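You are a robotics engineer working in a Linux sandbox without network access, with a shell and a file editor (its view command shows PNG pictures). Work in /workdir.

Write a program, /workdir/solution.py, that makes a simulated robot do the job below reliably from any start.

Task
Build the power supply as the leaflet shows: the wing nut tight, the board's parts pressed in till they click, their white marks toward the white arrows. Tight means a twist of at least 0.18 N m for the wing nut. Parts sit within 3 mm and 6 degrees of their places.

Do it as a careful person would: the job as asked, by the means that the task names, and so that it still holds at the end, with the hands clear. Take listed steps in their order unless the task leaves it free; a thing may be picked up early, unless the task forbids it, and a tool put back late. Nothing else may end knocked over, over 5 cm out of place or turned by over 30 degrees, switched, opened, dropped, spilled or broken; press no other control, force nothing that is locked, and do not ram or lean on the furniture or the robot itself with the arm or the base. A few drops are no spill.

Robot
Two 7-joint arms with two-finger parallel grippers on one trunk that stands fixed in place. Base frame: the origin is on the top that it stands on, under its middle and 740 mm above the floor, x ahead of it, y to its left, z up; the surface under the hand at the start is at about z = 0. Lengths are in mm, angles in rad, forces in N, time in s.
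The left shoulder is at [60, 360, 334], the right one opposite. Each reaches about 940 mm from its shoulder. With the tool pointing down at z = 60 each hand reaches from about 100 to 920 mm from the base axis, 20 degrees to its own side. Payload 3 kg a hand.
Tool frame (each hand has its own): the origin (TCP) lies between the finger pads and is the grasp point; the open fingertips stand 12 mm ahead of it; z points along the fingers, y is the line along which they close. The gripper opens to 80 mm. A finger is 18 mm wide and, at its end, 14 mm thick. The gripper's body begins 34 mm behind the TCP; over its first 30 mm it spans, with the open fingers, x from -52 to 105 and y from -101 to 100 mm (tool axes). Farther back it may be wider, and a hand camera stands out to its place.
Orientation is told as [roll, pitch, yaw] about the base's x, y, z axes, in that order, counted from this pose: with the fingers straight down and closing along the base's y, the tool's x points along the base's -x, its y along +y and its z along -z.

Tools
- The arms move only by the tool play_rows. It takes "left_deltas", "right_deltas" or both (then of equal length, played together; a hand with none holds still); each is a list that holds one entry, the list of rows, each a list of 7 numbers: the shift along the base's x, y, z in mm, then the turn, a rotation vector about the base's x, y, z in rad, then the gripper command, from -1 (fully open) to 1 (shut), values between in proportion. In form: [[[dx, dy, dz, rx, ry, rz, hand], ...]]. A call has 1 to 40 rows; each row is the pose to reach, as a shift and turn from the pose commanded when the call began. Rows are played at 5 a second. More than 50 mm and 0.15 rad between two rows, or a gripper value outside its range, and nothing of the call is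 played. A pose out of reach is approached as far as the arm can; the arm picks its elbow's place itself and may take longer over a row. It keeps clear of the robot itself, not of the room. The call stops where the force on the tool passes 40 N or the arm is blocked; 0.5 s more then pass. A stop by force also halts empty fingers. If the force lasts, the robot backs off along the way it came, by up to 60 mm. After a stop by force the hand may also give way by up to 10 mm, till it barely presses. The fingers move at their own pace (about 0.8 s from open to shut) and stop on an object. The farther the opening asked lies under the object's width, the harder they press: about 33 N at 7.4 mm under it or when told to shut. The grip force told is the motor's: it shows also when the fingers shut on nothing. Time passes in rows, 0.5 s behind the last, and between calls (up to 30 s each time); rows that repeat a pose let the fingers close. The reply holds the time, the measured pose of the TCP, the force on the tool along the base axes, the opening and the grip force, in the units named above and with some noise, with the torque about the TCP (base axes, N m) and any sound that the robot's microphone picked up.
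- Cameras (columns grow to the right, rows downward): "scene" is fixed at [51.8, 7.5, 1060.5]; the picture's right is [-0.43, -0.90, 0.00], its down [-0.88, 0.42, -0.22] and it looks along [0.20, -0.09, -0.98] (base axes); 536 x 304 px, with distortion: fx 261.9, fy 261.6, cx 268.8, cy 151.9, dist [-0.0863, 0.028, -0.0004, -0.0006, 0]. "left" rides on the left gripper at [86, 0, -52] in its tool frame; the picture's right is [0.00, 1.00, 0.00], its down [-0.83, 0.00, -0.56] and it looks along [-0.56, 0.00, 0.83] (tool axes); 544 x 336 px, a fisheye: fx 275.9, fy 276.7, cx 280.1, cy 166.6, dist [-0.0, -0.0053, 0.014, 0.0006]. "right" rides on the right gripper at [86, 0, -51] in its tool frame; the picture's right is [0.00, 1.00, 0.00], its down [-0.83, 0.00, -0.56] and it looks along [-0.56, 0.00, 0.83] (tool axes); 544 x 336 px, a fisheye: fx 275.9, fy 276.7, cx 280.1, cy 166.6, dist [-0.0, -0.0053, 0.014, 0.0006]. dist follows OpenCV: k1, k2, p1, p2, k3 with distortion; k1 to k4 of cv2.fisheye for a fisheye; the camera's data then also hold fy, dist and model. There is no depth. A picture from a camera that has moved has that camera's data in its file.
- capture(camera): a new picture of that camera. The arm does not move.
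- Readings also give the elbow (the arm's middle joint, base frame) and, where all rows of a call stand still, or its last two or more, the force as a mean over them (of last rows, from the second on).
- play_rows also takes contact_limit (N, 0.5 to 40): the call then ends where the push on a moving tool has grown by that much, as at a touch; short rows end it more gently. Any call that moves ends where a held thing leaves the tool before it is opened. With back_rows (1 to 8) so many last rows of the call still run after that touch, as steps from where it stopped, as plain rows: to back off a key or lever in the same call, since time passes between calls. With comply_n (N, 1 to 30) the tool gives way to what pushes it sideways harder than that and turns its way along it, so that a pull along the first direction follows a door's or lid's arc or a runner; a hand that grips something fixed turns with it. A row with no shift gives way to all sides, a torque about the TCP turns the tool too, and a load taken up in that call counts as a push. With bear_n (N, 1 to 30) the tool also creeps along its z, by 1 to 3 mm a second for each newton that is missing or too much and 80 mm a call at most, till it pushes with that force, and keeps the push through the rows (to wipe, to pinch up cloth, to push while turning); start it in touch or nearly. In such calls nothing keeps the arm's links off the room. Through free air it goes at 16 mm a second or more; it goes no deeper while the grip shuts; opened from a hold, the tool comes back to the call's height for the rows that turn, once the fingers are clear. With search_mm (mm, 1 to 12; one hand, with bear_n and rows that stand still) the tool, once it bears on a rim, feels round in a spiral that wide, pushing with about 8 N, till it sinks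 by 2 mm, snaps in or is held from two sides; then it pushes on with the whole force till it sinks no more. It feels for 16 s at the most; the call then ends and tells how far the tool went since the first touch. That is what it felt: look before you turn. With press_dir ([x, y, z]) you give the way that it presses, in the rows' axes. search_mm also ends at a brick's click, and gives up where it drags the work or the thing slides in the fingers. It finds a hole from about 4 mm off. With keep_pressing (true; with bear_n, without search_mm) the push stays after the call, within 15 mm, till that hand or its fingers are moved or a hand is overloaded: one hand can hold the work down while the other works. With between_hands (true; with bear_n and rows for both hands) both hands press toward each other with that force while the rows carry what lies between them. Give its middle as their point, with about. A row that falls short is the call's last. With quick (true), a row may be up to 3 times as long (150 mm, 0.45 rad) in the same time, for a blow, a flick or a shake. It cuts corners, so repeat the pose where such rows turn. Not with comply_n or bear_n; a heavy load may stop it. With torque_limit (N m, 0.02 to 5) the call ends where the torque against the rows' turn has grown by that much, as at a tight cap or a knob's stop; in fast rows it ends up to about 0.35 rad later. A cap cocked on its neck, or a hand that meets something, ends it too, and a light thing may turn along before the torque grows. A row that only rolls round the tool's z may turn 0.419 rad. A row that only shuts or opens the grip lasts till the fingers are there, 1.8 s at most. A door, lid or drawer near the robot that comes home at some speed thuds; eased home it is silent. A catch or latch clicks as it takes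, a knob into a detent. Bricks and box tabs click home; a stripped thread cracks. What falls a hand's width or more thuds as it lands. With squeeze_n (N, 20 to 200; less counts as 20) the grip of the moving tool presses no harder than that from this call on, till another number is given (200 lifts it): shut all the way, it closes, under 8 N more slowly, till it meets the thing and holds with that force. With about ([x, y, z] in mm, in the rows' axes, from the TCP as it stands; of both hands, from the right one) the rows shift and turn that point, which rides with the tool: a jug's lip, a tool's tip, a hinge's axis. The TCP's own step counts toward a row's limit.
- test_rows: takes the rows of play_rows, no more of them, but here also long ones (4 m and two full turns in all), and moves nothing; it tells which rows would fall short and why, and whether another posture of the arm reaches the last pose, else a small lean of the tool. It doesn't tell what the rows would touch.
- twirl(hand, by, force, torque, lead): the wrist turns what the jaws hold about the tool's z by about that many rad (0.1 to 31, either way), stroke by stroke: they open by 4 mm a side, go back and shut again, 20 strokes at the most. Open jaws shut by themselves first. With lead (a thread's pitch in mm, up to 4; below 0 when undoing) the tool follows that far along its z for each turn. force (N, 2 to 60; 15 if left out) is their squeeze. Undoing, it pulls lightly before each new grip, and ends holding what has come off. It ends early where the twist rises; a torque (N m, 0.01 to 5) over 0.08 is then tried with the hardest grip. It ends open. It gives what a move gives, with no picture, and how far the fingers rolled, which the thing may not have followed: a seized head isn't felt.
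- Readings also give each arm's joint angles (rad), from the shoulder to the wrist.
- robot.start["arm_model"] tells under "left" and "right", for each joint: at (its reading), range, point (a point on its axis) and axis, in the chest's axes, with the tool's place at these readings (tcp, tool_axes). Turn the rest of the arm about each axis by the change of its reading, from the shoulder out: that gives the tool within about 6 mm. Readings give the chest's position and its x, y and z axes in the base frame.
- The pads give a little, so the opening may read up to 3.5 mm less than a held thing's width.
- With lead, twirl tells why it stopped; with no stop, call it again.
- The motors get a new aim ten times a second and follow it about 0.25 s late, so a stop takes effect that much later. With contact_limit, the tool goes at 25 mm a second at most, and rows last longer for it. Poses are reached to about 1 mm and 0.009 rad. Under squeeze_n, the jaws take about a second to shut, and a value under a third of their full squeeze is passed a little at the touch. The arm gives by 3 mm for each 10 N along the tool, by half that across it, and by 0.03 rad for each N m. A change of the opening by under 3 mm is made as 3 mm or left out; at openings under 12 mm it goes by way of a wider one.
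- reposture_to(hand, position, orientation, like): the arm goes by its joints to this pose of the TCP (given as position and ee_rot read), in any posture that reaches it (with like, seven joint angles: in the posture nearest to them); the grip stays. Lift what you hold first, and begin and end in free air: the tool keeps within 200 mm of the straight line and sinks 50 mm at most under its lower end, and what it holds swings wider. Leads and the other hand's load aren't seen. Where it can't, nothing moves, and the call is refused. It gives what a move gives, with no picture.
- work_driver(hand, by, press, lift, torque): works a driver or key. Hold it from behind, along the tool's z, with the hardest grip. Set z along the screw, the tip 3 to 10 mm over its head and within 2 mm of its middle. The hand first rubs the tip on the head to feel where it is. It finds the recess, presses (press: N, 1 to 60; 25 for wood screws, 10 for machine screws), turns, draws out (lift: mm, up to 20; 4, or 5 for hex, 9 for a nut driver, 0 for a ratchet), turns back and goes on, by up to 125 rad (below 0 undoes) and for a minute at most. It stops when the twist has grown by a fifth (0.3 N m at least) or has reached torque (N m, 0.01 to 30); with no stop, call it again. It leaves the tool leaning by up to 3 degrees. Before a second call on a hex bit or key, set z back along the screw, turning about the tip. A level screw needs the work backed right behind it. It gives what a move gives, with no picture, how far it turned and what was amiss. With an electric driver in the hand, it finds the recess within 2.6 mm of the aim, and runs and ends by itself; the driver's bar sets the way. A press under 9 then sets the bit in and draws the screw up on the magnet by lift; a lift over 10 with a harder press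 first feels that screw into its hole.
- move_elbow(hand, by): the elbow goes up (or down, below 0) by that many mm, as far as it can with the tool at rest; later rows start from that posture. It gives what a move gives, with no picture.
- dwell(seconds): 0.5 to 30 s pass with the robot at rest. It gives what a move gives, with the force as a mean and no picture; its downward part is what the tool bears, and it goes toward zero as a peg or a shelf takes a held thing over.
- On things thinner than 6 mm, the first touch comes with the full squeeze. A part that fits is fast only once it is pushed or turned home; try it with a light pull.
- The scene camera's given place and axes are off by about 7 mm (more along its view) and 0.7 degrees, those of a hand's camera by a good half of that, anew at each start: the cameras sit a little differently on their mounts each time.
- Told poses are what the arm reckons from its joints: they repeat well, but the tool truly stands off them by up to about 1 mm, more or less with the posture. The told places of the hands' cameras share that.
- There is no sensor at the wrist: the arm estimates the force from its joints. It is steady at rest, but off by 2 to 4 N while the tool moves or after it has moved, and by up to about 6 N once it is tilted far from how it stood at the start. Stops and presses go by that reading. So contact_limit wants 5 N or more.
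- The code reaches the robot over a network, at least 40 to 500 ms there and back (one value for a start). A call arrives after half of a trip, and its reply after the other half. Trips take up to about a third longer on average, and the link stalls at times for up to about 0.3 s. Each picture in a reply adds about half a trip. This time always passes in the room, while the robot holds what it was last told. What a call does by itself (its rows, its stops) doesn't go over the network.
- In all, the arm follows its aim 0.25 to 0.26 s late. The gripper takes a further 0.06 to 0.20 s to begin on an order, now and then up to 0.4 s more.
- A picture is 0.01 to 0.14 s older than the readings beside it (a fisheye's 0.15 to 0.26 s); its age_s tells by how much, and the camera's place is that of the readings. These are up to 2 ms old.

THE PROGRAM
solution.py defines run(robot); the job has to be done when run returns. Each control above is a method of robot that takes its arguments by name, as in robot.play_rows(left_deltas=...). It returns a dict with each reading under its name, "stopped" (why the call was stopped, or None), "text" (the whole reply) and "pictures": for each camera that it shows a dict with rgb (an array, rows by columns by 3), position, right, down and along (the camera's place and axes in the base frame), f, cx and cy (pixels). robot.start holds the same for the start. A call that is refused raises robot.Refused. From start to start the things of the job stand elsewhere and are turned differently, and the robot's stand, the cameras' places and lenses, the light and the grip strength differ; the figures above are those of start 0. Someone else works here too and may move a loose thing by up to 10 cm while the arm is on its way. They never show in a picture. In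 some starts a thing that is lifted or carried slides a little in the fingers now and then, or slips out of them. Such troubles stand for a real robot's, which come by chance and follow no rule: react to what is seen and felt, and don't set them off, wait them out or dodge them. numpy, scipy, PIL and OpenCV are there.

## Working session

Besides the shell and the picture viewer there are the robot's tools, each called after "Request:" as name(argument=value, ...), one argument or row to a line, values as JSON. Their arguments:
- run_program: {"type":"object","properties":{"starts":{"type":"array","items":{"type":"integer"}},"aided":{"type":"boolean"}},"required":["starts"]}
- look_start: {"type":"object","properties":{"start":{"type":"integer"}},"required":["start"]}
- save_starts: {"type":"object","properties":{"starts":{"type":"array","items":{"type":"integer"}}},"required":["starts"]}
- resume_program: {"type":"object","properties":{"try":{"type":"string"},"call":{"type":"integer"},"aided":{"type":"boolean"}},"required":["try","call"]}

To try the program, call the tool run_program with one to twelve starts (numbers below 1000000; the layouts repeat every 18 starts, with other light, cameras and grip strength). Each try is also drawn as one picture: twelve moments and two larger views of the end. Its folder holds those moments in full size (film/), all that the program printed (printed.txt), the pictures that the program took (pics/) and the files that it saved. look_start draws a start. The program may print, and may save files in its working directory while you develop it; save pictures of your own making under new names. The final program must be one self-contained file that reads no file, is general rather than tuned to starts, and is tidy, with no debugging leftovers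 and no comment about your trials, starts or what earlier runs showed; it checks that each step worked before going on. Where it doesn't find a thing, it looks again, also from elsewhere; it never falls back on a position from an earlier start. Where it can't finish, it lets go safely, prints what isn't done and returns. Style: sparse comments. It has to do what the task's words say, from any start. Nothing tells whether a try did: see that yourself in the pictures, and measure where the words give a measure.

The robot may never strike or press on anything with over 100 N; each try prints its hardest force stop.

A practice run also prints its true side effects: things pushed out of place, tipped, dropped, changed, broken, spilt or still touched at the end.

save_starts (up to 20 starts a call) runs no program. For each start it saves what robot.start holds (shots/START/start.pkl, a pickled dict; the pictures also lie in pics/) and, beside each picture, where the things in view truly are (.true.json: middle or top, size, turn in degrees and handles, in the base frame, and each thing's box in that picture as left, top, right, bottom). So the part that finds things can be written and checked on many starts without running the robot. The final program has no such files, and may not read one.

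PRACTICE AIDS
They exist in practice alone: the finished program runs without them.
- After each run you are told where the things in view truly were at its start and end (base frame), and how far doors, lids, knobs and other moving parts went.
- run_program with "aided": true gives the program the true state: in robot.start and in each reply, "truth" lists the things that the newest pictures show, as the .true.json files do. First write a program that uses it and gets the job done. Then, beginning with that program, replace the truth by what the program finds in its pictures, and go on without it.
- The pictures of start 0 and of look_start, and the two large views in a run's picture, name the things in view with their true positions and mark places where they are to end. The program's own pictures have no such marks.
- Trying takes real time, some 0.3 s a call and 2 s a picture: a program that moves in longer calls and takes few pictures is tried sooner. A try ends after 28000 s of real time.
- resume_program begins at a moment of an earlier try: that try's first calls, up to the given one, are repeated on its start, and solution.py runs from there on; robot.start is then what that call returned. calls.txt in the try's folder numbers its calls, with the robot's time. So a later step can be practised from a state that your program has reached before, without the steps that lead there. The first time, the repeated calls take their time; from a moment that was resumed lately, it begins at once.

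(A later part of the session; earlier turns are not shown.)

```bash
cd /workdir && cat src/45_grasp.py src/50_arm.py src/55_motion.py
```

```text
# ---------------------------------------------------------------- grasps

class Field:
    """Distances to a shape, in a table."""

    def __init__(self, shape, step):
        self.low, self.step = shape.corners.min(0) - 12, step
        xs, ys, zs = (np.arange(low, high + 12 + step, step) for low, high in zip(self.low, shape.corners.max(0)))
        self.table = np.array([shape.distance(np.eye(4), grid([x], ys, zs)).reshape(len(ys), -1) for x in xs], np.float32)

    def distance(self, points):
        cells = np.clip(((points - self.low) / self.step + 0.5).astype(int), 0, np.array(self.table.shape) - 1)
        return self.table[cells[..., 0], cells[..., 1], cells[..., 2]]


PALM_FIELD, FINGER_FIELD = Field(PALM, 2.0), Field(FINGER, 0.5)


def hand_distance(points, opening):
    """How far points, given in the tool's frame, are from the hand."""
    mirrored = points.copy()
    mirrored[..., 1] = np.abs(points[..., 1]) - opening / 2
    return np.minimum(PALM_FIELD.distance(points), FINGER_FIELD.distance(mirrored))


@cache
def hand_points(opening):
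    points = np.vstack([carry(place, shape.ends[:, 0]) for shape, place in hand_shapes(opening)])
    return points[np.unique(np.rint(points / 2), axis=0, return_index=True)[1]]


def hand_room(tool, opening, things):
    """The gap between the hand and the nearest of the things, up to 10 mm."""
    points, room = carry(tool, hand_points(round(opening, 1))), 10.0
    for shape, place in things:
        if shape.distance(place, carry(tool, [(0, 0, -70)]))[0] < 170:
            theirs = carry(inverse(tool) @ place, shape.ends[:, 0])
            room = min(room, shape.distance(place, points).min(), hand_distance(theirs, opening).min())
    return room


@dataclass(eq=False)
class Grasp:
    tool: np.ndarray        # in the part's frame
    width: float
    cost: float
    way: tuple              # which pinch, yaw and tilt
    squared: object = None  # the grasp that it becomes if the jaws turn the part as they close


@cache
def pinch_table(pinch, tilt):
    """Levels on the part's axis and depths in the jaws for a pinch, with costs. Long contacts cost little."""
    breadth, low, high = pinch.breadth, pinch.low, pinch.high
    face = grid(np.linspace(-breadth, breadth, 1 + 2 * int(breadth)), [0], np.linspace(low, high, 1 + 2 * int(high - low)))
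    spots = (grid(np.arange(low - 9, high + 9, 0.5 if high - low < 15 else 1.5), [3]) if tilt % 180 == 0
             else grid(np.arange(low - 6, high + 6.1, 2.0), np.arange(1.5, 11.6, 1.0)))
    rows = []
    for level, depth in spots:
        touch = carry(inverse(shift(z=level) @ turn("y", tilt) @ DOWN @ shift(z=3 - depth)), face)[:, ::2]
        touch = touch[np.all(np.abs(touch) < 8.6, 1)]
        if len(touch) > 2:
            span, margin = np.sqrt(12 * touch.var(0).sum()), 9 - np.abs(touch.mean(0)).max()
            rows.append((level, depth, (max(15 - span, 0) / 7) ** 2 + (max(8 - margin, 0) / 4) ** 2))
    return np.array(sorted(rows, key=lambda row: row[2])).reshape(-1, 3)


def grasps(kind, place, tilts, most_lean, start=0):
    """The pinches of a part at that place that come from above and clear the bench, cheapest first.

    The yaws round a cylinder are counted from `start`."""
    found = []
    for number, pinch in enumerate(kind.pinches):
        base = place @ pinch.frame
        for yaw, tilt in grid(pinch.yaws or np.arange(0, 360, 30) + start, tilts):
            frame = turn("z", yaw) @ turn("y", tilt) @ DOWN
            upward = (base @ frame)[2, :3]
            leaning, slope = np.degrees([np.arccos(np.clip(-upward[2], -1, 1)), np.arcsin(min(abs(upward[1]), 1))])
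            if leaning > most_lean or slope > (35 if pinch.yaws else 20):
                continue
            rows = pinch_table(pinch, tilt)
            lowest = (hand_points(pinch.width + 7) @ upward).min()
            rows = rows[base[2, 3] + rows[:, 0] * base[2, 2] - rows[:, 1] * upward[2] + lowest > 0.6]
            for level, depth, cost in rows[np.unique(rows[:, 0], return_index=True)[1]]:
                found.append(Grasp(pinch.frame @ shift(z=level) @ frame @ shift(z=-depth), pinch.width,
                                   cost + 0.5 * (leaning / 45) ** 2 + (slope / 15) ** 2, (number, yaw, tilt)))
    return sorted(found, key=lambda grasp: grasp.cost)


def hands_apart(lift, finals):
    """The gaps between a hand that holds a part and another in each of the final grasps, all of one width."""
    steps = inverse(lift.tool) @ np.array([final.tool for final in finals])
    back, gaps = np.linalg.inv(steps), np.full(len(finals), 10.0)
    for stride, own_play, their_play in ((13, 0, HANDOVER_PLAY), (1, 0, HANDOVER_PLAY), (1, HANDOVER_PLAY, 0)):
        own, theirs = lift.width + own_play, finals[0].width + their_play
        for frames, moved, fixed in ((steps, theirs, own), (back, own, theirs)):
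            clear, points = gaps > 2, hand_points(moved)[::stride]
            points = points[points[:, 2] > -90] @ frames[clear, :3, :3].transpose(0, 2, 1) + frames[clear, None, :3, 3]
            gaps[clear] = np.minimum(gaps[clear], hand_distance(points, fixed).min(1))
    return gaps


HANDOVER_PLAY = 8

# ---------------------------------------------------------------- arms

# Balls round an arm that stands straight up: the joint that carries each, x, y, z over the base, radius.
LINK_BALLS = np.array([
    (0, 0, 0, 165, 60), (0, 0, 0, 215, 60), (0, 0, -15, 265, 64), (0, 0, -25, 325, 62), (0, 0, -78, 333, 58),
    (1, 0, 78, 333, 58), (1, 0, 25, 341, 62), (1, 0, 15, 400, 64), (1, 0, 0, 450, 60), (1, 0, 0, 500, 60),
    (2, 0, 0, 555, 60), (2, 41, 15, 602, 66), (2, 82, 0, 649, 60), (2, 82, 60, 649, 58),
    (3, 82, -60, 649, 58), (3, 41, -15, 697, 66), (3, 0, 0, 745, 60), (4, 0, 0, 800, 60), (4, 0, 12, 855, 56),
    (4, 0, 70, 880, 37), (4, 0, 82, 920, 38), (4, 0, 88, 960, 39), (4, 0, 88, 995, 43), (4, 0, 88, 1033, 47),
    (5, 0, 0, 1033, 57), (5, -44, 0, 1025, 54), (5, -88, 0, 1050, 48), (5, -88, 0, 990, 47), (6, -88, 0, 1112, 50)])
CARRIERS = LINK_BALLS[:, 0]
FIRST_FREE, FIRST_FOREARM, FIRST_WRIST, FIRST_HAND = 7, 19, 24, len(LINK_BALLS)


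def hand_balls(opening):
    """Balls (x, y, z, radius) in the tool's frame that enclose the hand."""
    balls = [(0, y, z, 27) for y in np.linspace(-84, 84, 7) for z in (-51, -82)]
    balls += [(-36, 0, -60, 29), (50, 0, -70, 18), (88, 0, -51, 21), (0, 0, -120, 52)]
    balls += [(0, side * (opening / 2 + y), z, r) for side in (-1, 1) for y, z, r in ((7, 3, 15), (17, -20, 18))]
    return np.array(balls, float)


def ball_gaps(centres, radii, other_centres, other_radii):
    """For each of the first balls, the distance from its surface to the nearest of the others."""
    squares = (np.sum(centres ** 2, -1)[..., None] + np.sum(other_centres ** 2, -1)[:, None]
               - 2 * centres @ other_centres.transpose(0, 2, 1))
    return (np.sqrt(np.abs(squares)) - other_radii).min(-1) - radii


def segment_distance(points, first, last):
    run = last - first
    share = np.clip(np.sum((points - first) * run, -1) / np.sum(run * run, -1), 0, 1)
    return np.linalg.norm(points - first - share[..., None] * run, axis=-1)


class Arm:
    """One arm's kinematics and its present state."""

    def __init__(self, hand, start):
        model, chest = start["arm_model"][hand], np.array(start["chest position"])
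        self.hand = hand
        self.pivots, self.axes = np.array(model["point"]) + chest, unit(np.array(model["axis"]))
        self.rest, (self.low, self.high) = np.array(model["at"]), np.array(model["range"]).T
        self.rest_tool = pose(model["tcp"] + chest, Rotation.from_matrix(np.transpose(model["tool_axes"])).as_matrix())
        self.crosses = np.array([np.cross(np.eye(3), axis) for axis in self.axes])
        self.shoulder = self.pivots[0]
        self.side = np.sign(self.shoulder[1])
        self.low, self.high = np.maximum(self.low, -MOST_BEND), np.minimum(self.high, MOST_BEND)
        spins, offsets = (each[0, CARRIERS] for each in self.links(np.zeros(7)))
        self.link_centres = np.einsum("ba,bac->bc", LINK_BALLS[:, 1:4] + self.shoulder * (1, 1, 0) - offsets, spins)
        self.refused = []
        self.read(start)
        self.aim, self.asked = self.tool, self.opening
        self.mount, self.balance = TOLD_MOUNT, 1.0
        self.load = None

    def read(self, reply):
        angles = Rotation.from_euler("xyz", reply[self.hand + "_ee_rot"])
        self.tool = pose(reply[self.hand + "_position"], angles.as_matrix()) @ DOWN
        self.joints = np.array(reply[self.hand + "_joint angles"])
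        self.opening = reply[self.hand + "_width"]
        self.force = np.array(reply[self.hand + "_wrist_force"])
        self.moment = np.array(reply[self.hand + "_moment"])

    def links(self, joints):
        """How each link is turned and shifted from its rest, for rows of joint angles."""
        angles = (np.atleast_2d(joints) - self.rest)[..., None, None]
        spins = np.eye(3) + np.sin(angles) * self.crosses + (1 - np.cos(angles)) * (self.crosses @ self.crosses)
        offsets = self.pivots[..., None] - spins @ self.pivots[..., None]
        for j in range(1, 7):
            spins[:, j], offsets[:, j] = spins[:, j - 1] @ spins[:, j], spins[:, j - 1] @ offsets[:, j] + offsets[:, j - 1]
        return spins, offsets[..., 0]

    def forward(self, joints):
        """Tool positions and axes, and the joints' pivots and axes, for rows of joint angles."""
        spins, offsets = self.links(joints)
        return (spins[:, 6] @ self.rest_tool[:3, 3] + offsets[:, 6], spins[:, 6] @ self.rest_tool[:3, :3],
                (spins @ self.pivots[..., None])[..., 0] + offsets, (spins @ self.axes[..., None])[..., 0])

    def tool_at(self, joints):
        position, spin = self.forward(joints)[:2]
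        return pose(position[0], spin[0])

    def solve(self, target, seeds, steps=40):
        """Joint angles near the seeds that reach the target, which of them do, and how nimble they are."""
        joints = np.atleast_2d(seeds).copy()
        for _ in range(steps):
            position, spin, pivots, axes = self.forward(joints)
            turning = Rotation.from_matrix(target[:3, :3] @ spin.transpose(0, 2, 1)).as_rotvec()
            error = np.c_[(target[:3, 3] - position) / 400, turning]
            rates = np.concatenate([np.cross(axes, position[:, None] - pivots) / 400, axes], 2)
            square = rates.transpose(0, 2, 1) @ rates
            if np.abs(error).max() < 2e-4:
                break
            step = (rates @ np.linalg.solve(square + 1e-3 * np.eye(6), error[..., None]))[..., 0]
            step *= np.minimum(1, 0.5 / (np.abs(step).max(1, keepdims=True) + 1e-9))
            joints = np.clip(joints + step, self.low + 0.07, self.high - 0.07)
        return joints, np.linalg.norm(error, axis=1) < 2e-3, np.sqrt(np.abs(np.linalg.eigvalsh(square)[:, 0]))

    def balls(self, joints):
        """Centres and radii of the balls round the links, the hand and its load."""
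        spins, offsets = self.links(joints)
        carried = np.vstack([hand_balls(self.opening)] + ([self.load.ball()] if self.load else []))
        centres = np.vstack([self.link_centres, carry(self.rest_tool, carried[:, :3])])
        carriers = np.r_[CARRIERS, [6] * len(carried)]
        return ((spins[:, carriers] @ centres[..., None])[..., 0] + offsets[:, carriers],
                np.r_[LINK_BALLS[:, 4], carried[:, 3]])

    def parking(self, spot):
        """A posture out of the way. If the other hand is to work near this arm's base, it turns its back on the spot."""
        ahead, inward = (spot[:2] - self.shoulder[:2]) * (1, -self.side)
        if np.hypot(ahead, inward) < 290:
            return np.r_[np.clip(np.arctan2(inward, ahead) - np.pi, -2.7, -1.3), FOLDED]
        return np.r_[min(self.joints[0], -1.3) if np.abs(self.joints[1:] - FOLDED).max() < 0.2 else -1.3, FOLDED]


FOLDED = np.array([-0.15, 0, 2.05, 0, 1.2, 0])
MOST_BEND = np.array([4, 4, 2.1, 2.91, 4, 4, 4])


def camera_pose(picture):
    axes = np.c_[picture["right"], picture["down"], picture["along"]]
    return pose(picture["position"], Rotation.from_matrix(axes).as_matrix())


# ---------------------------------------------------------------- moving

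MAST = np.array([[10, 0, 70], [-172, 0, 900]], float)
CEILING, BACK, SIDE_TABLES = 870, -560, Shape(1e3).box(0, 1740, 4000, 2000, 0, 290).box(0, -1740, 4000, 2000, 0, 290)
MAST_FOOT = Shape(12).box(-10, 0, 165, 60, 0, 100, "other").rod(0, 0, 100, 0, 60, "other")
ARM_FOOT = Shape(12).rod(0, 0, 150, 0, 150, taper=0.85).box(-85, 0, 140, 190, 0, 25).box(-70, 0, 140, 130, 0, 130)
ARM_TRUNK = Shape(1e3).rod(0, 0, 190, 0, 400).box(-85, 0, 150, 220, 0, 130)
FIXTURES = [(MAST_FOOT, np.eye(4)), (ARM_FOOT, shift(60, 360)), (ARM_FOOT, shift(60, -360))]


class Motion:
    """Moves the arms without touching the room, the things on the bench or each other."""

    def __init__(self, robot):
        self.robot = robot
        self.arms = [Arm(hand, robot.start) for hand in HANDS]
        self.random = np.random.default_rng(0)
        self.reply, self.clicked = robot.start, False

    def bulk(self):
        """Rough shapes and places of all that stands in the room."""
        raise NotImplementedError

    def other(self, arm):
        return self.arms[1 - self.arms.index(arm)]

    def call(self, control, **arguments):
        try:
            self.reply = getattr(self.robot, control)(**arguments)
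        except self.robot.Refused as refusal:
            raise Refusal(str(refusal)) from None
        self.clicked |= any(line.startswith("heard") and ("snap" in line or "click" in line)
                            for line in self.reply["text"].splitlines())
        for arm in self.arms:
            arm.read(self.reply)
        "heard" in self.reply["text"] and debug("HEARD", said(self))
        for arm in self.arms:
            if arm.load and arm.opening < 0.4:
                debug("SLIPPED", said(self), arm.tool[:3, 3])
                arm.load, arm.aim = None, arm.tool
                raise Lost("it slipped out of the jaws")

    def fixed_distance(self, points):
        room = [points[..., 2], CEILING - points[..., 2], points[..., 0] - BACK, segment_distance(points, *MAST) - 30]
        return np.min(room + [shape.distance(place, points) for shape, place in
                              FIXTURES + [(SIDE_TABLES, np.eye(4))] + self.bulk()], 0)

    def clearance(self, arm, joints, with_hand=True, partner=None):
        """The room that the arm has in each posture. `partner` is a planned posture of the other arm.

        The robot wants a margin between its links. The hand's room at the things is left out unless `with_hand`."""
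        mate, joints = self.other(arm), np.atleast_2d(joints)
        (centres, radii), (theirs, their_radii) = arm.balls(joints), mate.balls(mate.joints if partner is None else partner)

        def gaps(first, others, sizes):
            return ball_gaps(centres[:, first:], radii[first:], others, sizes).min(1) - LINK_MARGIN

        outer = slice(FIRST_FREE, None if with_hand else FIRST_HAND)
        room = [(self.fixed_distance(centres[:, outer]) - radii[outer]).min(1),
                gaps(FIRST_FREE, theirs[:, :FIRST_HAND - 1], their_radii[:FIRST_HAND - 1]),
                gaps(FIRST_FOREARM, centres[:, :10], radii[:10]), gaps(FIRST_WRIST, centres[:, 10:14], radii[10:14]),
                ball_gaps(centres[:, outer], radii[outer], theirs[:, FIRST_HAND - 1:], their_radii[FIRST_HAND - 1:]).min(1)]
        return np.min(room + [np.abs(joints - refused).max(1) * 200 - 25 for refused in arm.refused], 0)

    def postures(self, arm, stations, partner=None):
        """Postures at the first station from which the tool can glide through the others: (cost, joints), best first.

        The other arm is taken to be parked, unless `partner` gives its posture."""
        partner = self.other(arm).parking(stations[0][:3, 3]) if partner is None else partner
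        seeds = self.random.uniform(arm.low, arm.high, (150, 7))
        seeds[:60, [1, 3, 5]] = self.random.normal((0, 2.2, 1), 0.4, (60, 3))
        seeds[:60, [0, 2, 4]] *= 0.4
        seeds[60:120, 1:6] = self.random.normal(np.repeat(CRAMPED, 20, 0), (0.3, 0.4, 0.1, 0.3, 0.2))
        seeds[60:120:2, [2, 4]] *= -1
        seeds[0] = arm.joints
        first, good, nimble = arm.solve(stations[0], seeds)
        first, nimble = first[good], nimble[good]
        if not len(first):
            return []
        joints, slack = first, np.minimum(first - arm.low, arm.high - first)
        room = self.clearance(arm, first, partner=partner)
        for before, station in zip(stations, stations[1:]):
            distance, angle = gap(before, station)
            for step in blend(before, station, int(max(distance / 50, angle / 25)) + 1):
                moved, good, now_nimble = arm.solve(step, joints, 12)
                good &= np.abs(moved - joints).max(1) < 0.7
                joints, nimble = moved, np.minimum(nimble, now_nimble)
                slack = np.minimum(slack, np.minimum(joints - arm.low, arm.high - joints))
                room = np.minimum(room, np.where(good, self.clearance(arm, joints, False, partner), -1))
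        cost = (12 * np.sum(np.maximum(0.45 - slack, 0) ** 2, 1) + 60 * np.maximum(0.2 - nimble, 0) ** 2
                + (np.maximum(40 - room, 0) / 30) ** 2 + 0.04 * np.sum((first - arm.joints) ** 2, 1)
                + 0.12 * np.sum(first[:, [2, 4]] ** 2, 1) + 0.05 * first[:, 0] ** 2)
        order = [k for k in np.argsort(cost) if room[k] > 3 and slack[k].min() > 0.1 and nimble[k] > 0.04]
        return [(cost[k], first[k]) for k in order]

    def route(self, arm, goal):
        """Joint angles to pass on a clear way to the goal, or None."""
        ends = np.array([arm.joints, goal])
        tight = self.clearance(arm, ends)

        def free(first, last):
            line = np.linspace(first, last, int(np.abs(last - first).max() / 0.03) + 2)
            away = np.abs(line[:, None] - ends).max(2)
            needed = np.minimum(25, (np.minimum(tight, 25) - 2 + 40 * np.maximum(away - 0.1, 0)).min(1))
            return all(np.all(self.clearance(arm, line[k::4]) > needed[k::4])
                       for k in (0, 2, 1, 3) if k < len(line))

        if free(*ends):
            return [goal]
        trees = [[(ends[0], None)], [(ends[1], None)]]
        for attempt in range(1200):
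            grown, target = trees[attempt % 2], trees[1 - attempt % 2]
            wish = np.clip(self.random.normal(ends[0] + self.random.random() * (ends[1] - ends[0]),
                                              0.3 + attempt / 400), arm.low + 0.1, arm.high - 0.1)
            near = min(grown, key=lambda node: np.sum((node[0] - wish) ** 2))
            node = (near[0] + (wish - near[0]) * min(1, 0.7 / np.abs(wish - near[0]).max()), near)
            if not free(near[0], node[0]):
                continue
            grown.append(node)
            across = min(target, key=lambda other: np.sum((other[0] - node[0]) ** 2))
            if free(node[0], across[0]):
                head, tail = (node, across) if attempt % 2 == 0 else (across, node)
                way = lineage(head)[::-1] + lineage(tail)
                short = [0]
                while short[-1] < len(way) - 1:
                    here = short[-1]
                    short.append(next(k for k in range(len(way) - 1, here, -1)
                                      if k == here + 1 or free(way[here], way[k])))
                return [way[k] for k in short[1:]]
        return None

    def travel(self, arm, goal, target=None):
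        """Goes to a posture through free air; False if there is no way."""
        for _ in range(3):
            way = self.route(arm, goal)
            if way is None:
                debug("no route", arm.joints, goal)
                return False
            stops = np.vstack([np.linspace(first, last, int(np.abs((last - first) * SWING).max()) + 2)[1:]
                               for first, last in zip([arm.joints] + way, way)])
            if all(self.reposture(arm, joints, target if k == len(stops) - 1 else None)
                   for k, joints in enumerate(stops)):
                return True
        return False

    def reposture(self, arm, joints, target=None, splits=1):
        target = arm.tool_at(joints) if target is None else target
        axes = (target @ DOWN)[:3, :3]
        angles = [np.arctan2(axes[2, 1], axes[2, 2]), -np.arcsin(np.clip(axes[2, 0], -1, 1)), np.arctan2(axes[1, 0], axes[0, 0])]
        try:
            self.call("reposture_to", hand=arm.hand, position=target[:3, 3].tolist(),
                      orientation=[float(angle) for angle in angles], like=joints.tolist())
        except Refusal:
            debug("refused", arm.hand, arm.joints, joints, self.other(arm).joints, self.clearance(arm, joints))
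            arm.refused += [joints] * (splits == 0)
            return (splits > 0 and self.reposture(arm, (arm.joints + joints) / 2, None, splits - 1)
                    and self.reposture(arm, joints, target, splits - 1))
        arrived = gap(arm.tool, target)[0] < 4 and not self.reply["stopped"]
        (not arrived or np.abs(arm.joints - joints).max() > 0.2) and debug("reposture off", arm.hand, self.reply["stopped"], gap(arm.tool, target), arm.joints - joints, joints)
        arm.aim = target if arrived else arm.tool
        if self.reply["stopped"]:
            raise Trouble("the arm met something on its way")
        return arrived

    def reach(self, arm, stations, options=None):
        """Brings the tool to the first station, in a posture that suits the others; False if it cannot.

        The other arm makes way, unless it holds something."""
        mate, tried = self.other(arm), []
        options = self.postures(arm, stations, mate.joints if mate.load else None) if options is None else options
        if options and not mate.load:
            self.park(mate, stations[0][:3, 3])
        for _, joints in options:
            if len(tried) < 3 and all(np.abs(joints - old).max() > 0.8 for old in tried):
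                if self.travel(arm, joints, stations[0]):
                    return True
                tried.append(joints)
        return False

    def park(self, arm, spot=np.zeros(3)):
        """Takes the arm out of the way of the other one, which is to work at that spot."""
        goal = arm.parking(spot)
        if np.abs(arm.joints - goal).max() > 0.2 and not self.travel(arm, goal):
            self.glide(arm, shift(z=60) @ arm.aim)
            self.travel(arm, goal)

    def play(self, arm, targets, opening=None, **options):
        """Plays one row for each pose. Gives why the call was stopped, or None."""
        if opening is not None:
            arm.asked = opening
        grip = float(np.clip(1 - arm.asked / 40, -1, 1))
        rows = [[*(target[:3, 3] - arm.aim[:3, 3]).tolist(),
                 *Rotation.from_matrix(target[:3, :3] @ arm.aim[:3, :3].T).as_rotvec().tolist(), grip]
                for target in targets]
        self.call("play_rows", **{arm.hand + "_deltas": [rows]}, **options)
        distance, angle = gap(arm.tool, targets[-1])
        astray = self.reply["stopped"] or "bear_n" in options or distance > 6 or angle > 2
        astray and not options and debug("astray", self.reply["stopped"], distance, angle, arm.joints)
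        arm.aim = arm.tool if astray else targets[-1]
        return self.reply["stopped"]

    def glide(self, arm, target, step=30, opening=None, **options):
        """Moves the tool in a straight line, by `step` in each row. Tells whether it got there."""
        distance, angle = gap(arm.aim, target)
        count = min(int(max(distance / step, angle / 7)) + 1, 38)
        self.play(arm, blend(arm.aim, target, count) + [target], opening, **options)
        return arm.aim is target

    def move(self, arm, target, step=30):
        if not self.glide(arm, target, step):
            raise Trouble("the hand did not get where it should")

    def jaws(self, arm, opening):
        self.play(arm, [arm.aim] * 3, opening)

    def look(self, arm):
        shot = self.robot.capture(camera=arm.hand)
        picture = shot["pictures"][arm.hand]
        tool = pose(arm.tool[:3, 3], camera_pose(picture)[:3, :3] @ TOLD_MOUNT[:3, :3].T)
        view = View(picture, arm.hand, tool, arm.mount, arm.opening, arm.balance)
        record(view, picture, self, shot)
        return view


LINK_MARGIN = 15
CRAMPED = [(0.3, -0.8, 2.7, 1.8, 0.3), (0.5, 0.3, 2.7, 2.6, -0.25), (1.4, -1.1, 2.7, 1.4, 1.8)]    # for work near the base
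SWING = np.array([1.1, 1.1, 1.1, 1.1, 0.8, 0.8, 0.3])
TOLD_MOUNT = shift(86.5, 0, -51.7) @ turn("y", -34.2) @ turn("z", 90)


def blend(first, last, count):
    turning = Rotation.from_matrix(last[:3, :3] @ first[:3, :3].T).as_rotvec()
    return [pose(first[:3, 3] + (last[:3, 3] - first[:3, 3]) * share,
                 Rotation.from_rotvec(turning * share).as_matrix() @ first[:3, :3])
            for share in np.arange(1, count + 1) / count]


def lineage(node):
    return [] if node is None else [node[0]] + lineage(node[1])


def viewpoint(spot, yaw, tilt, distance):
    """The tool's pose at which the camera looks at the spot, `tilt` degrees off the vertical."""
    camera = turn("z", yaw) @ turn("y", 34.2 - tilt) @ DOWN @ pose(axes=TOLD_MOUNT[:3, :3])
    return shift(*spot) @ camera @ shift(z=-distance) @ inverse(TOLD_MOUNT)
```

```bash
cd /workdir && cat src/60_bench.py src/70_looking.py
```

```text
# ---------------------------------------------------------------- what is known of the bench

@dataclass(eq=False)
class Part:
    name: str
    socket: str
    place: np.ndarray = None    # while it lies loose
    fitted: np.ndarray = None   # in the board's frame, once it is home
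    missed: list = field(default_factory=list)      # the hands and tool poses with which a pick failed

    @property
    def kind(self):
        return KINDS[self.name]


@dataclass
class Load:
    part: Part
    held: np.ndarray            # the part in the tool's frame
    width: float
    alike: tuple                # the kind's, less those that have proved wrong
    doubtful: bool = False
    examined: int = 0
    misfits: int = 0

    def ball(self):
        return np.r_[self.held[:3, 3], np.linalg.norm(self.part.kind.bulk.corners, axis=1).max()]

    def grasp(self):
        return Grasp(inverse(self.held), self.width, 0, ())


def level_yaw(place):
    """The yaw about a part's axis at which the jaws close level."""
    return round(heading(place[2])) if abs(place[2, 2]) < 0.98 else 0


def fits_round(kind, grasp):
    return hand_room(grasp.tool, grasp.width + 1.5, [(kind.bulk, np.eye(4))]) > 0.2


def skewed(part, lifts):
    """The lifts turned about the vertical, for a part that no hand gets square to."""
    found, upward = [], part.place[2, :3]
    for lift in {lift.way: lift for lift in lifts[::-1] if lean(part.place @ lift.tool @ DOWN) < 25}.values():
        for angle in (20, -20, 35, -35):
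            tool = pose(lift.tool[:3, 3], Rotation.from_rotvec(upward * np.radians(angle)).as_matrix() @ lift.tool[:3, :3])
            for span in np.arange(lift.width, 60, 2):
                grasp = Grasp(tool, span, lift.cost + abs(angle) / 20, lift.way + (angle,), lift)
                if fits_round(part.kind, grasp):
                    found.append(grasp)
                    break
    return sorted(found, key=lambda grasp: grasp.cost)


def crowding(room):
    return (max(5 - room, 0) / 3.5) ** 2


def takeovers(lift, finals):
    """The final grasps that leave room for a hand in `lift`, as (cost, grasp), the best of each way."""
    found = {}
    for width in {final.width for final in finals}:
        group = [final for final in finals if final.width == width]
        for final, room in zip(group, hands_apart(lift, group)):
            if room > 2 and final.cost + crowding(room) < found.get(final.way, [np.inf])[0]:
                found[final.way] = (final.cost + crowding(room), final)
    return sorted(found.values(), key=lambda option: option[0])


def set_on_side(kind, grasp, side):
    """The tool's pose, over the origin, that stands a part on that side as nearly as the hand allows, and the lean left."""
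    upright = DOWN @ inverse(grasp.tool)
    turning = Rotation.align_vectors([-UP], [upright[:3, :3] @ side])[0].as_rotvec()
    for left in range(0, 91, 3):
        rest = twist(np.r_[0, 0, 0, turning - unit(turning) * min(np.radians(left), np.linalg.norm(turning))])
        tool = set_down(kind.shape, (0, 0), rest @ pose(axes=upright[:3, :3])) @ grasp.tool
        lowest = carry(tool, hand_points(grasp.width + 10))[:, 2].min()
        if lowest > -1:
            return shift(z=max(1 - lowest, 0)) @ tool, left
    return shift(z=1 - lowest) @ tool, 0


def wall_behind(board, leaflet):
    """The nearest that the wall can be: it is behind the leaflet, and the board stands well clear of it."""
    return shift(leaflet[0, 3] + np.clip(board[0, 3] + 398 - leaflet[0, 3], 200, 255))


class Bench:
    """The places of the things, and the grasps that they leave room for."""

    def __init__(self):
        self.parts = [Part(*step) for step in STEPS]
        self.board = self.leaflet = self.holder = self.wall = None
        self.unsurveyed = True

    def things(self, but=None):
        if self.leaflet is None:
            return UNKNOWN_ROOM
        things = [(BOARD_BULK, self.board), (LEAFLET_BULK, self.leaflet), (WALL, self.wall)]
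        things += [(HOLDER_BULK, self.holder)] * (self.holder is not None) + [(CLUTTER, np.eye(4))] * self.unsurveyed
        places = [(part, part.place if part.fitted is None else self.board @ part.fitted) for part in self.parts]
        return things + [(part.kind.bulk, place) for part, place in places if place is not None and part is not but]

    def homes(self, part, held, alike):
        """The poses in which the part is home with the hand above it."""
        middle = self.board @ shift(*SOCKETS[part.socket], part.kind.seated)
        homes = [middle @ turned for turned in alike if (turned @ inverse(held))[2, 2] < -0.97]
        if part.kind.round and homes:
            start = heading((homes[0] @ inverse(held))[:, 1])
            homes = [shift(*middle[:3, 3]) @ turn("z", yaw - start) @ pose(axes=homes[0][:3, :3]) for yaw in range(0, 360, 30)]
        return homes

    def room_at_home(self, part, tool, width):
        """The hand's room on letting go, and its opening then. What goes over the stud may drop the last bit."""
        tool, things = shift(z=1.5 * (part.socket == "stud")) @ tool, self.things(part)
        room = hand_room(tool, width + 7, things)
        return (room, width + 7) if room > 2 or room < -1 else (min(hand_room(tool, width + 4, things), 2), width + 4)

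    def finals(self, part, start, alike):
        """The grasps in which the part can be put home, their costs raised where it is crowded there."""
        kind, rooms, found = part.kind, {}, []

        def room_at(tool, width):
            key = (width, *np.round(tool[:3].ravel(), 2) + 0.0)
            if key not in rooms:
                rooms[key] = self.room_at_home(part, tool, width)[0]
            return rooms[key]

        for end_up in [UPRIGHT, INVERTED][:1 + any(turned[2, 2] < 0 for turned in alike)]:
            for grasp in grasps(kind, shift(z=kind.seated) @ end_up, (0, 180), 1, start):
                if grasp.cost < 5 and fits_round(kind, grasp) and (part.name != "nut" or grasp.way[0] == 0):
                    best = 0
                    for home in self.homes(part, inverse(grasp.tool), alike):
                        best = best if best > 5 else max(best, room_at(home @ grasp.tool, grasp.width))
                    if best > 1.3:
                        found.append(Grasp(grasp.tool, grasp.width, grasp.cost + crowding(best), grasp.way))
        return sorted(found, key=lambda grasp: grasp.cost)

    def approach(self, part, grasp):
        """The cost and the opening with which the hand gets to a grasp of a loose part; None if it cannot."""
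        tool, things = part.place @ grasp.tool, self.things(part) + FIXTURES
        if not fits_round(part.kind, grasp):
            return None
        options = []
        for play, cost in ((13, 0), (7, 0.5)):
            opening = grasp.width + play
            room = hand_room(tool, opening, things)
            if room > 1.5 and carry(tool, hand_points(opening))[:, 2].min() > 0.4:
                room = min(room, *(hand_room(tool @ shift(z=-back), opening, things) for back in (15, 40)))
                options += [(cost + crowding(room), opening)] if room > 1.5 else []
                if room > 4:
                    break
        return min(options, default=None)

    def clear_spots(self, part, arm, fitter):
        """Spots on the mat with much room round them and easy to reach, also for the arm that is to fit the part."""
        spots = grid(np.arange(160, 561, 20.0), np.arange(-500, 501, 20.0), [10])
        room = np.min([shape.distance(place, spots + (0, 0, z)) for shape, place in self.things(part) + FIXTURES
                       for z in (-5, 60)], 0)
        awkward = 0.5 * np.maximum(spots[:, 0] + 220 - self.wall[0, 3], 0) + self.random.uniform(0, 8, len(spots))
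        for each in (arm, fitter):
            away = np.linalg.norm(spots[:, :2] - each.shoulder[:2], axis=1)
            awkward += 0.4 * np.maximum(380 - away, 0) + 0.05 * np.maximum(away - 520, 0) + 0.4 * np.maximum(away - 680, 0)
        return spots[np.argsort(awkward - np.minimum(room, 110)), :2]


WALL = Shape(1e3).box(100, 0, 200, 3000, 0, 2000)
CLUTTER = Shape(1e3).box(300, 0, 700, 1400, 0, 60)
UNKNOWN_ROOM = [(Shape(1e3).box(700, 0, 600, 3000, 0, 275), np.eye(4)), (CLUTTER, np.eye(4)), (WALL, shift(680))]


# ---------------------------------------------------------------- looking

class Looking(Motion, Bench):
    """Keeps the knowledge of the bench up to date."""

    def __init__(self, robot):
        Motion.__init__(self, robot)
        Bench.__init__(self)

    def bulk(self):
        return self.things()

    def by_reach(self, spot):
        return sorted(self.arms, key=lambda arm: -arm.side * spot[1])

    def look_from(self, arm, spot, yaw, tilt, distance):
        """A list with the view from there, empty if the arm cannot get there."""
        return [self.look(arm)] if self.reach(arm, [viewpoint(spot, yaw, tilt, distance)]) else []

    def overview(self, yaw):
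        views = []
        for arm in self.arms:
            TAG[0] = "survey"
            if not arm.load:
                self.park(self.other(arm))
                for x, y in ((400, 90), (230, 100), (250, 420), (420, 400)):
                    views += self.look_from(arm, (x, y * arm.side, 0), yaw, 0, 420)
        return views

    def in_the_way(self, but):
        return [thing for thing in self.things(but) if thing[0] is not WALL]

    def find_fixtures(self, views):
        """Finds the board, the leaflet and the holder, and hides them in the views. False if they do not show."""
        masks = [(MAST_FOOT, np.eye(4)), (ARM_TRUNK, shift(60, 360)), (ARM_TRUNK, shift(60, -360))]
        for view in views:
            view.hiding = masks
        board = find_board(views)
        if board is None:
            return False
        if self.board is None or gap(self.board, board)[0] > 4 or gap(self.board, board)[1] > 1.5:
            self.board = board
        masks.append((BOARD_BULK, self.board))
        masks += [(part.kind.bulk, self.board @ part.fitted) for part in self.parts if part.fitted is not None]
        leaflet = find_leaflet(views)
        if leaflet is None:
            return False
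        masks.append((LEAFLET_SHADE, leaflet))
        if self.wall is None:
            self.wall = wall_behind(board, leaflet)
        self.leaflet, self.holder = leaflet, find_holder(views)
        masks += [(HOLDER_BULK, self.holder)] * (self.holder is not None)
        return True

    def survey(self):
        """Finds the things on the bench, and learns how the cameras sit on the hands."""
        for arm in self.arms:
            self.glide(arm, shift(z=max(0, 350 - arm.tool[2, 3])) @ arm.aim)
        views = []
        for yaw in SURVEY_YAWS:
            fresh = self.overview(yaw)
            for arm in self.arms:
                own = [view for view in fresh if view.hand == arm.hand]
                gains = white_balance(own) if own else 1.0
                arm.balance = arm.balance * gains
                for view in own:
                    view.rgb = (view.rgb * gains).astype(np.float32)
            views += fresh
            if self.find_fixtures(views):
                break
        else:
            raise Trouble("the board and its leaflet are not found")
        for arm in self.arms[::-1]:
            self.calibrate(arm)
        for view in views:
            view.mount = self.arms[HANDS.index(view.hand)].mount
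        self.take_stock(views)

    def calibrate(self, arm):
        views, middle = [], carry(self.board, (0, -40, PCB_TOP))
        TAG[0] = "calib"
        for yaw, tilt, distance in ((0, 34, 175), (85, 25, 175), (0, 0, 200), (-85, 25, 175), (-170 * arm.side, 25, 185),
                                    (50, 30, 195), (-50, 30, 195), (130, 20, 200), (-130, 20, 200), (180, 10, 220), (0, 20, 230)):
            fresh = self.look_from(arm, middle, yaw, tilt, distance)
            views += fresh
            if fresh and len(views) >= 5:
                count, board = fit_mount(views, self.board)
                if count >= 4:
                    arm.mount, self.board = views[0].mount, board
                    return
        raise Trouble("the board is not seen well enough")

    def take_stock(self, views):
        """Forgets the parts whose places are bare, and looks in the views for all that are missing."""
        if not self.find_fixtures(views):
            return
        masks, carried = views[0].hiding, [arm.load.part for arm in self.arms if arm.load]
        loose = [part for part in self.parts if part.fitted is None and part not in carried]
        for part in loose:
            if part.name == "card" and self.holder is not None:
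                part.place = self.card_in_holder(views)
            elif part.place is not None and evidence(best_views(views, part.place[:3, 3], 2), part.kind, part.place) < -0.3:
                debug("forgotten", part.name)
                part.place = None
        for doubtful in (False, True):
            masks += [(part.kind.bulk, part.place) for part in loose if part.place is not None]
            loose = [part for part in loose if part.place is None]
            for part, place in zip(loose, find_parts(views, [part.kind for part in loose], doubtful) if loose else []):
                part.place = place
        self.unsurveyed = False

    def card_in_holder(self, views):
        card, slot = KINDS["card"], self.holder @ CARD_SLOT
        near = best_views(views, carry(slot, (0, 0, 12)), 3)
        place = read_marks(near, card, slot)
        debug("card", evidence(near, card, place))
        return place if self.unsurveyed or evidence(near, card, place) > 0.1 else None

    def search(self, part):
        """Looks over the whole bench again, until the part's place is known."""
        views = []
        for yaw in SURVEY_YAWS:
            views += self.overview(yaw)
            self.take_stock(views)
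            if part.place is not None or any(arm.load for arm in self.arms):
                return
        raise Trouble("it is nowhere to be seen")

    def close_views(self, part):
        """Two near views of a part from different sides, one of them toward its top if it lies."""
        spot, axis, hiding = part.place[:3, 3], part.place[:3, 2], self.in_the_way(part)
        TAG[0] = "inspect " + part.name
        for arm in self.by_reach(spot):
            first = heading(-axis) if abs(axis[2]) < 0.7 and len(part.kind.spins) > 2 else heading(spot - arm.shoulder)
            first = heading(part.place[:3, 0]) + 30 if part.name == "card" else first
            views, yaws = [], []
            for tilt, distance in ((36, 160), (15, 200), (52, 200), (25, 260), (55, 270)):
                for yaw in first + np.array([0, 40, -40, 110, -110, 180, 75, -75, 145, -145]):
                    if len(views) < 2 and all(np.cos(np.radians(yaw - old)) < 0.4 for old in yaws):
                        camera = (viewpoint(spot, yaw, tilt, distance) @ TOLD_MOUNT)[:3, 3]
                        hidden = cast([(shape, shift(*-camera) @ place) for shape, place in hiding],
                                      unit(spot - camera)[None])[0][0] < distance - 5
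                        found = [] if hidden else self.look_from(arm, spot, yaw, tilt, distance)
                        views, yaws = views + found, yaws + [yaw] * len(found)
            for view in views:
                view.hiding = hiding
            if views:
                return arm, views
        raise Trouble("no hand gets a view of it")

    def inspect(self, part):
        """Measures where a part lies. Gives the arm that is over it."""
        arm, views = self.close_views(part)
        kind = part.kind
        if underside(kind.shape, part.place) > 5:
            place, share = refine(views, kind.shape, read_marks(views, kind, part.place),
                                  (2, 2, 1.5, 0.05, 0.05, 0.05), (8, 5, 3, 2))
        else:
            place, share = locate(views, kind, part.place[:3, 3], 9)
            if share < 0.6:
                place, share = max((place, share), locate(views, kind, part.place[:3, 3], 27), key=lambda fit: fit[1])
        debug("inspect", part.name, len(views), share, evidence(views, kind, place), place[:3, 3], lean(place), truly(part, place))
        if share < 0.42 or evidence(views, kind, place) < -0.3:
            part.place = None
            raise Lost("it is not where it was")
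        part.place = place
        return arm

    def sight(self, arm, view):
        """Brings the board's place up to date from a near view."""
        view.hiding = [thing for thing in self.in_the_way(None) if thing[0] is not BOARD_BULK]
        if arm.load:
            view.hiding.append((arm.load.part.kind.bulk, view.tool @ arm.load.held))
        board, share = refine([view], BOARD, self.board, (2, 2, 0.7, 0.002, 0.002, 0.02), (8, 5, 3, 2))
        debug("board", share, degs(inverse(self.board) @ board))
        if share < 0.4:
            raise Lost("the board is not where it was")
        self.board = board

    def check_load(self, arm):
        """Measures how the part sits in the jaws. Gives the view."""
        load, view = arm.load, self.look(arm)
        kind, place = load.part.kind, view.tool @ load.held
        fitted, share = refine([view], kind.shape, place, (0.3, 0.2, 1.5, 0.01, 0.03, 0.003), (6, 3, 2), "other", view.tool)
        slid, slid_share = relocate_held([view], kind, place)
        apart = np.linalg.norm(slid[:3, 3] - fitted[:3, 3]) + np.degrees(np.arccos(min(slid[:3, 2] @ fitted[:3, 2], 1))) / 3
        load.doubtful = (slid_share > share + 0.1 + 0.1 * load.examined and apart > 2
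                         or (share < 0.4 or abs(arm.opening - load.width + 1) > 4) and not load.examined)
        debug("load", arm.opening, share, slid_share, "DOUBT" * bool(load.doubtful), (inverse(view.tool) @ fitted - load.held)[:3, 3], gap(place, fitted)[1], (inverse(view.tool) @ slid - load.held)[:3, 3], gap(place, slid)[1], truly(load.part, fitted))
        if load.doubtful:
            raise Trouble("it has slid in the jaws")
        load.held = inverse(view.tool) @ fitted
        return view

    def examine(self, arm):
        """Shows the held part to the other hand's camera, and measures it in the views of both."""
        load, mate = arm.load, self.other(arm)
        TAG[0] = "examine " + load.part.name
        for x, yaw in ((330, -90), (330, -60), (280, -120), (330, 0)):
            if self.reach(arm, [shift(x, 40 * arm.side, 180) @ turn("z", yaw * arm.side) @ DOWN]):
                break
        views = [self.look(arm)]
        place = views[0].tool @ load.held
        for aside, tilt, distance in ((0, 65, 180), (30, 60, 190), (-30, 60, 190), (0, 50, 240), (40, 75, 240), (-40, 75, 240)):
            if len(views) < 2:
                views += self.look_from(mate, place[:3, 3], heading(arm.tool[:, 0]) + aside, tilt, distance)
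        for view in views[1:]:
            view.hiding = hand_shapes(arm.opening, arm.tool, PAD_SEEN)
        found, share = relocate_held(views, load.part.kind, place)
        found = read_marks(views, load.part.kind, found, MARK_MARGIN)
        debug("examine", len(views), share, degs(inverse(views[0].tool) @ found @ inverse(load.held))[3:], (inverse(views[0].tool) @ found - load.held)[:3, 3], truly(load.part, found))
        load.held, load.doubtful, load.examined = inverse(views[0].tool) @ found, False, load.examined + 1
        self.park(mate)


SURVEY_YAWS = (0, 50, -50)
MARK_MARGIN = 25
```

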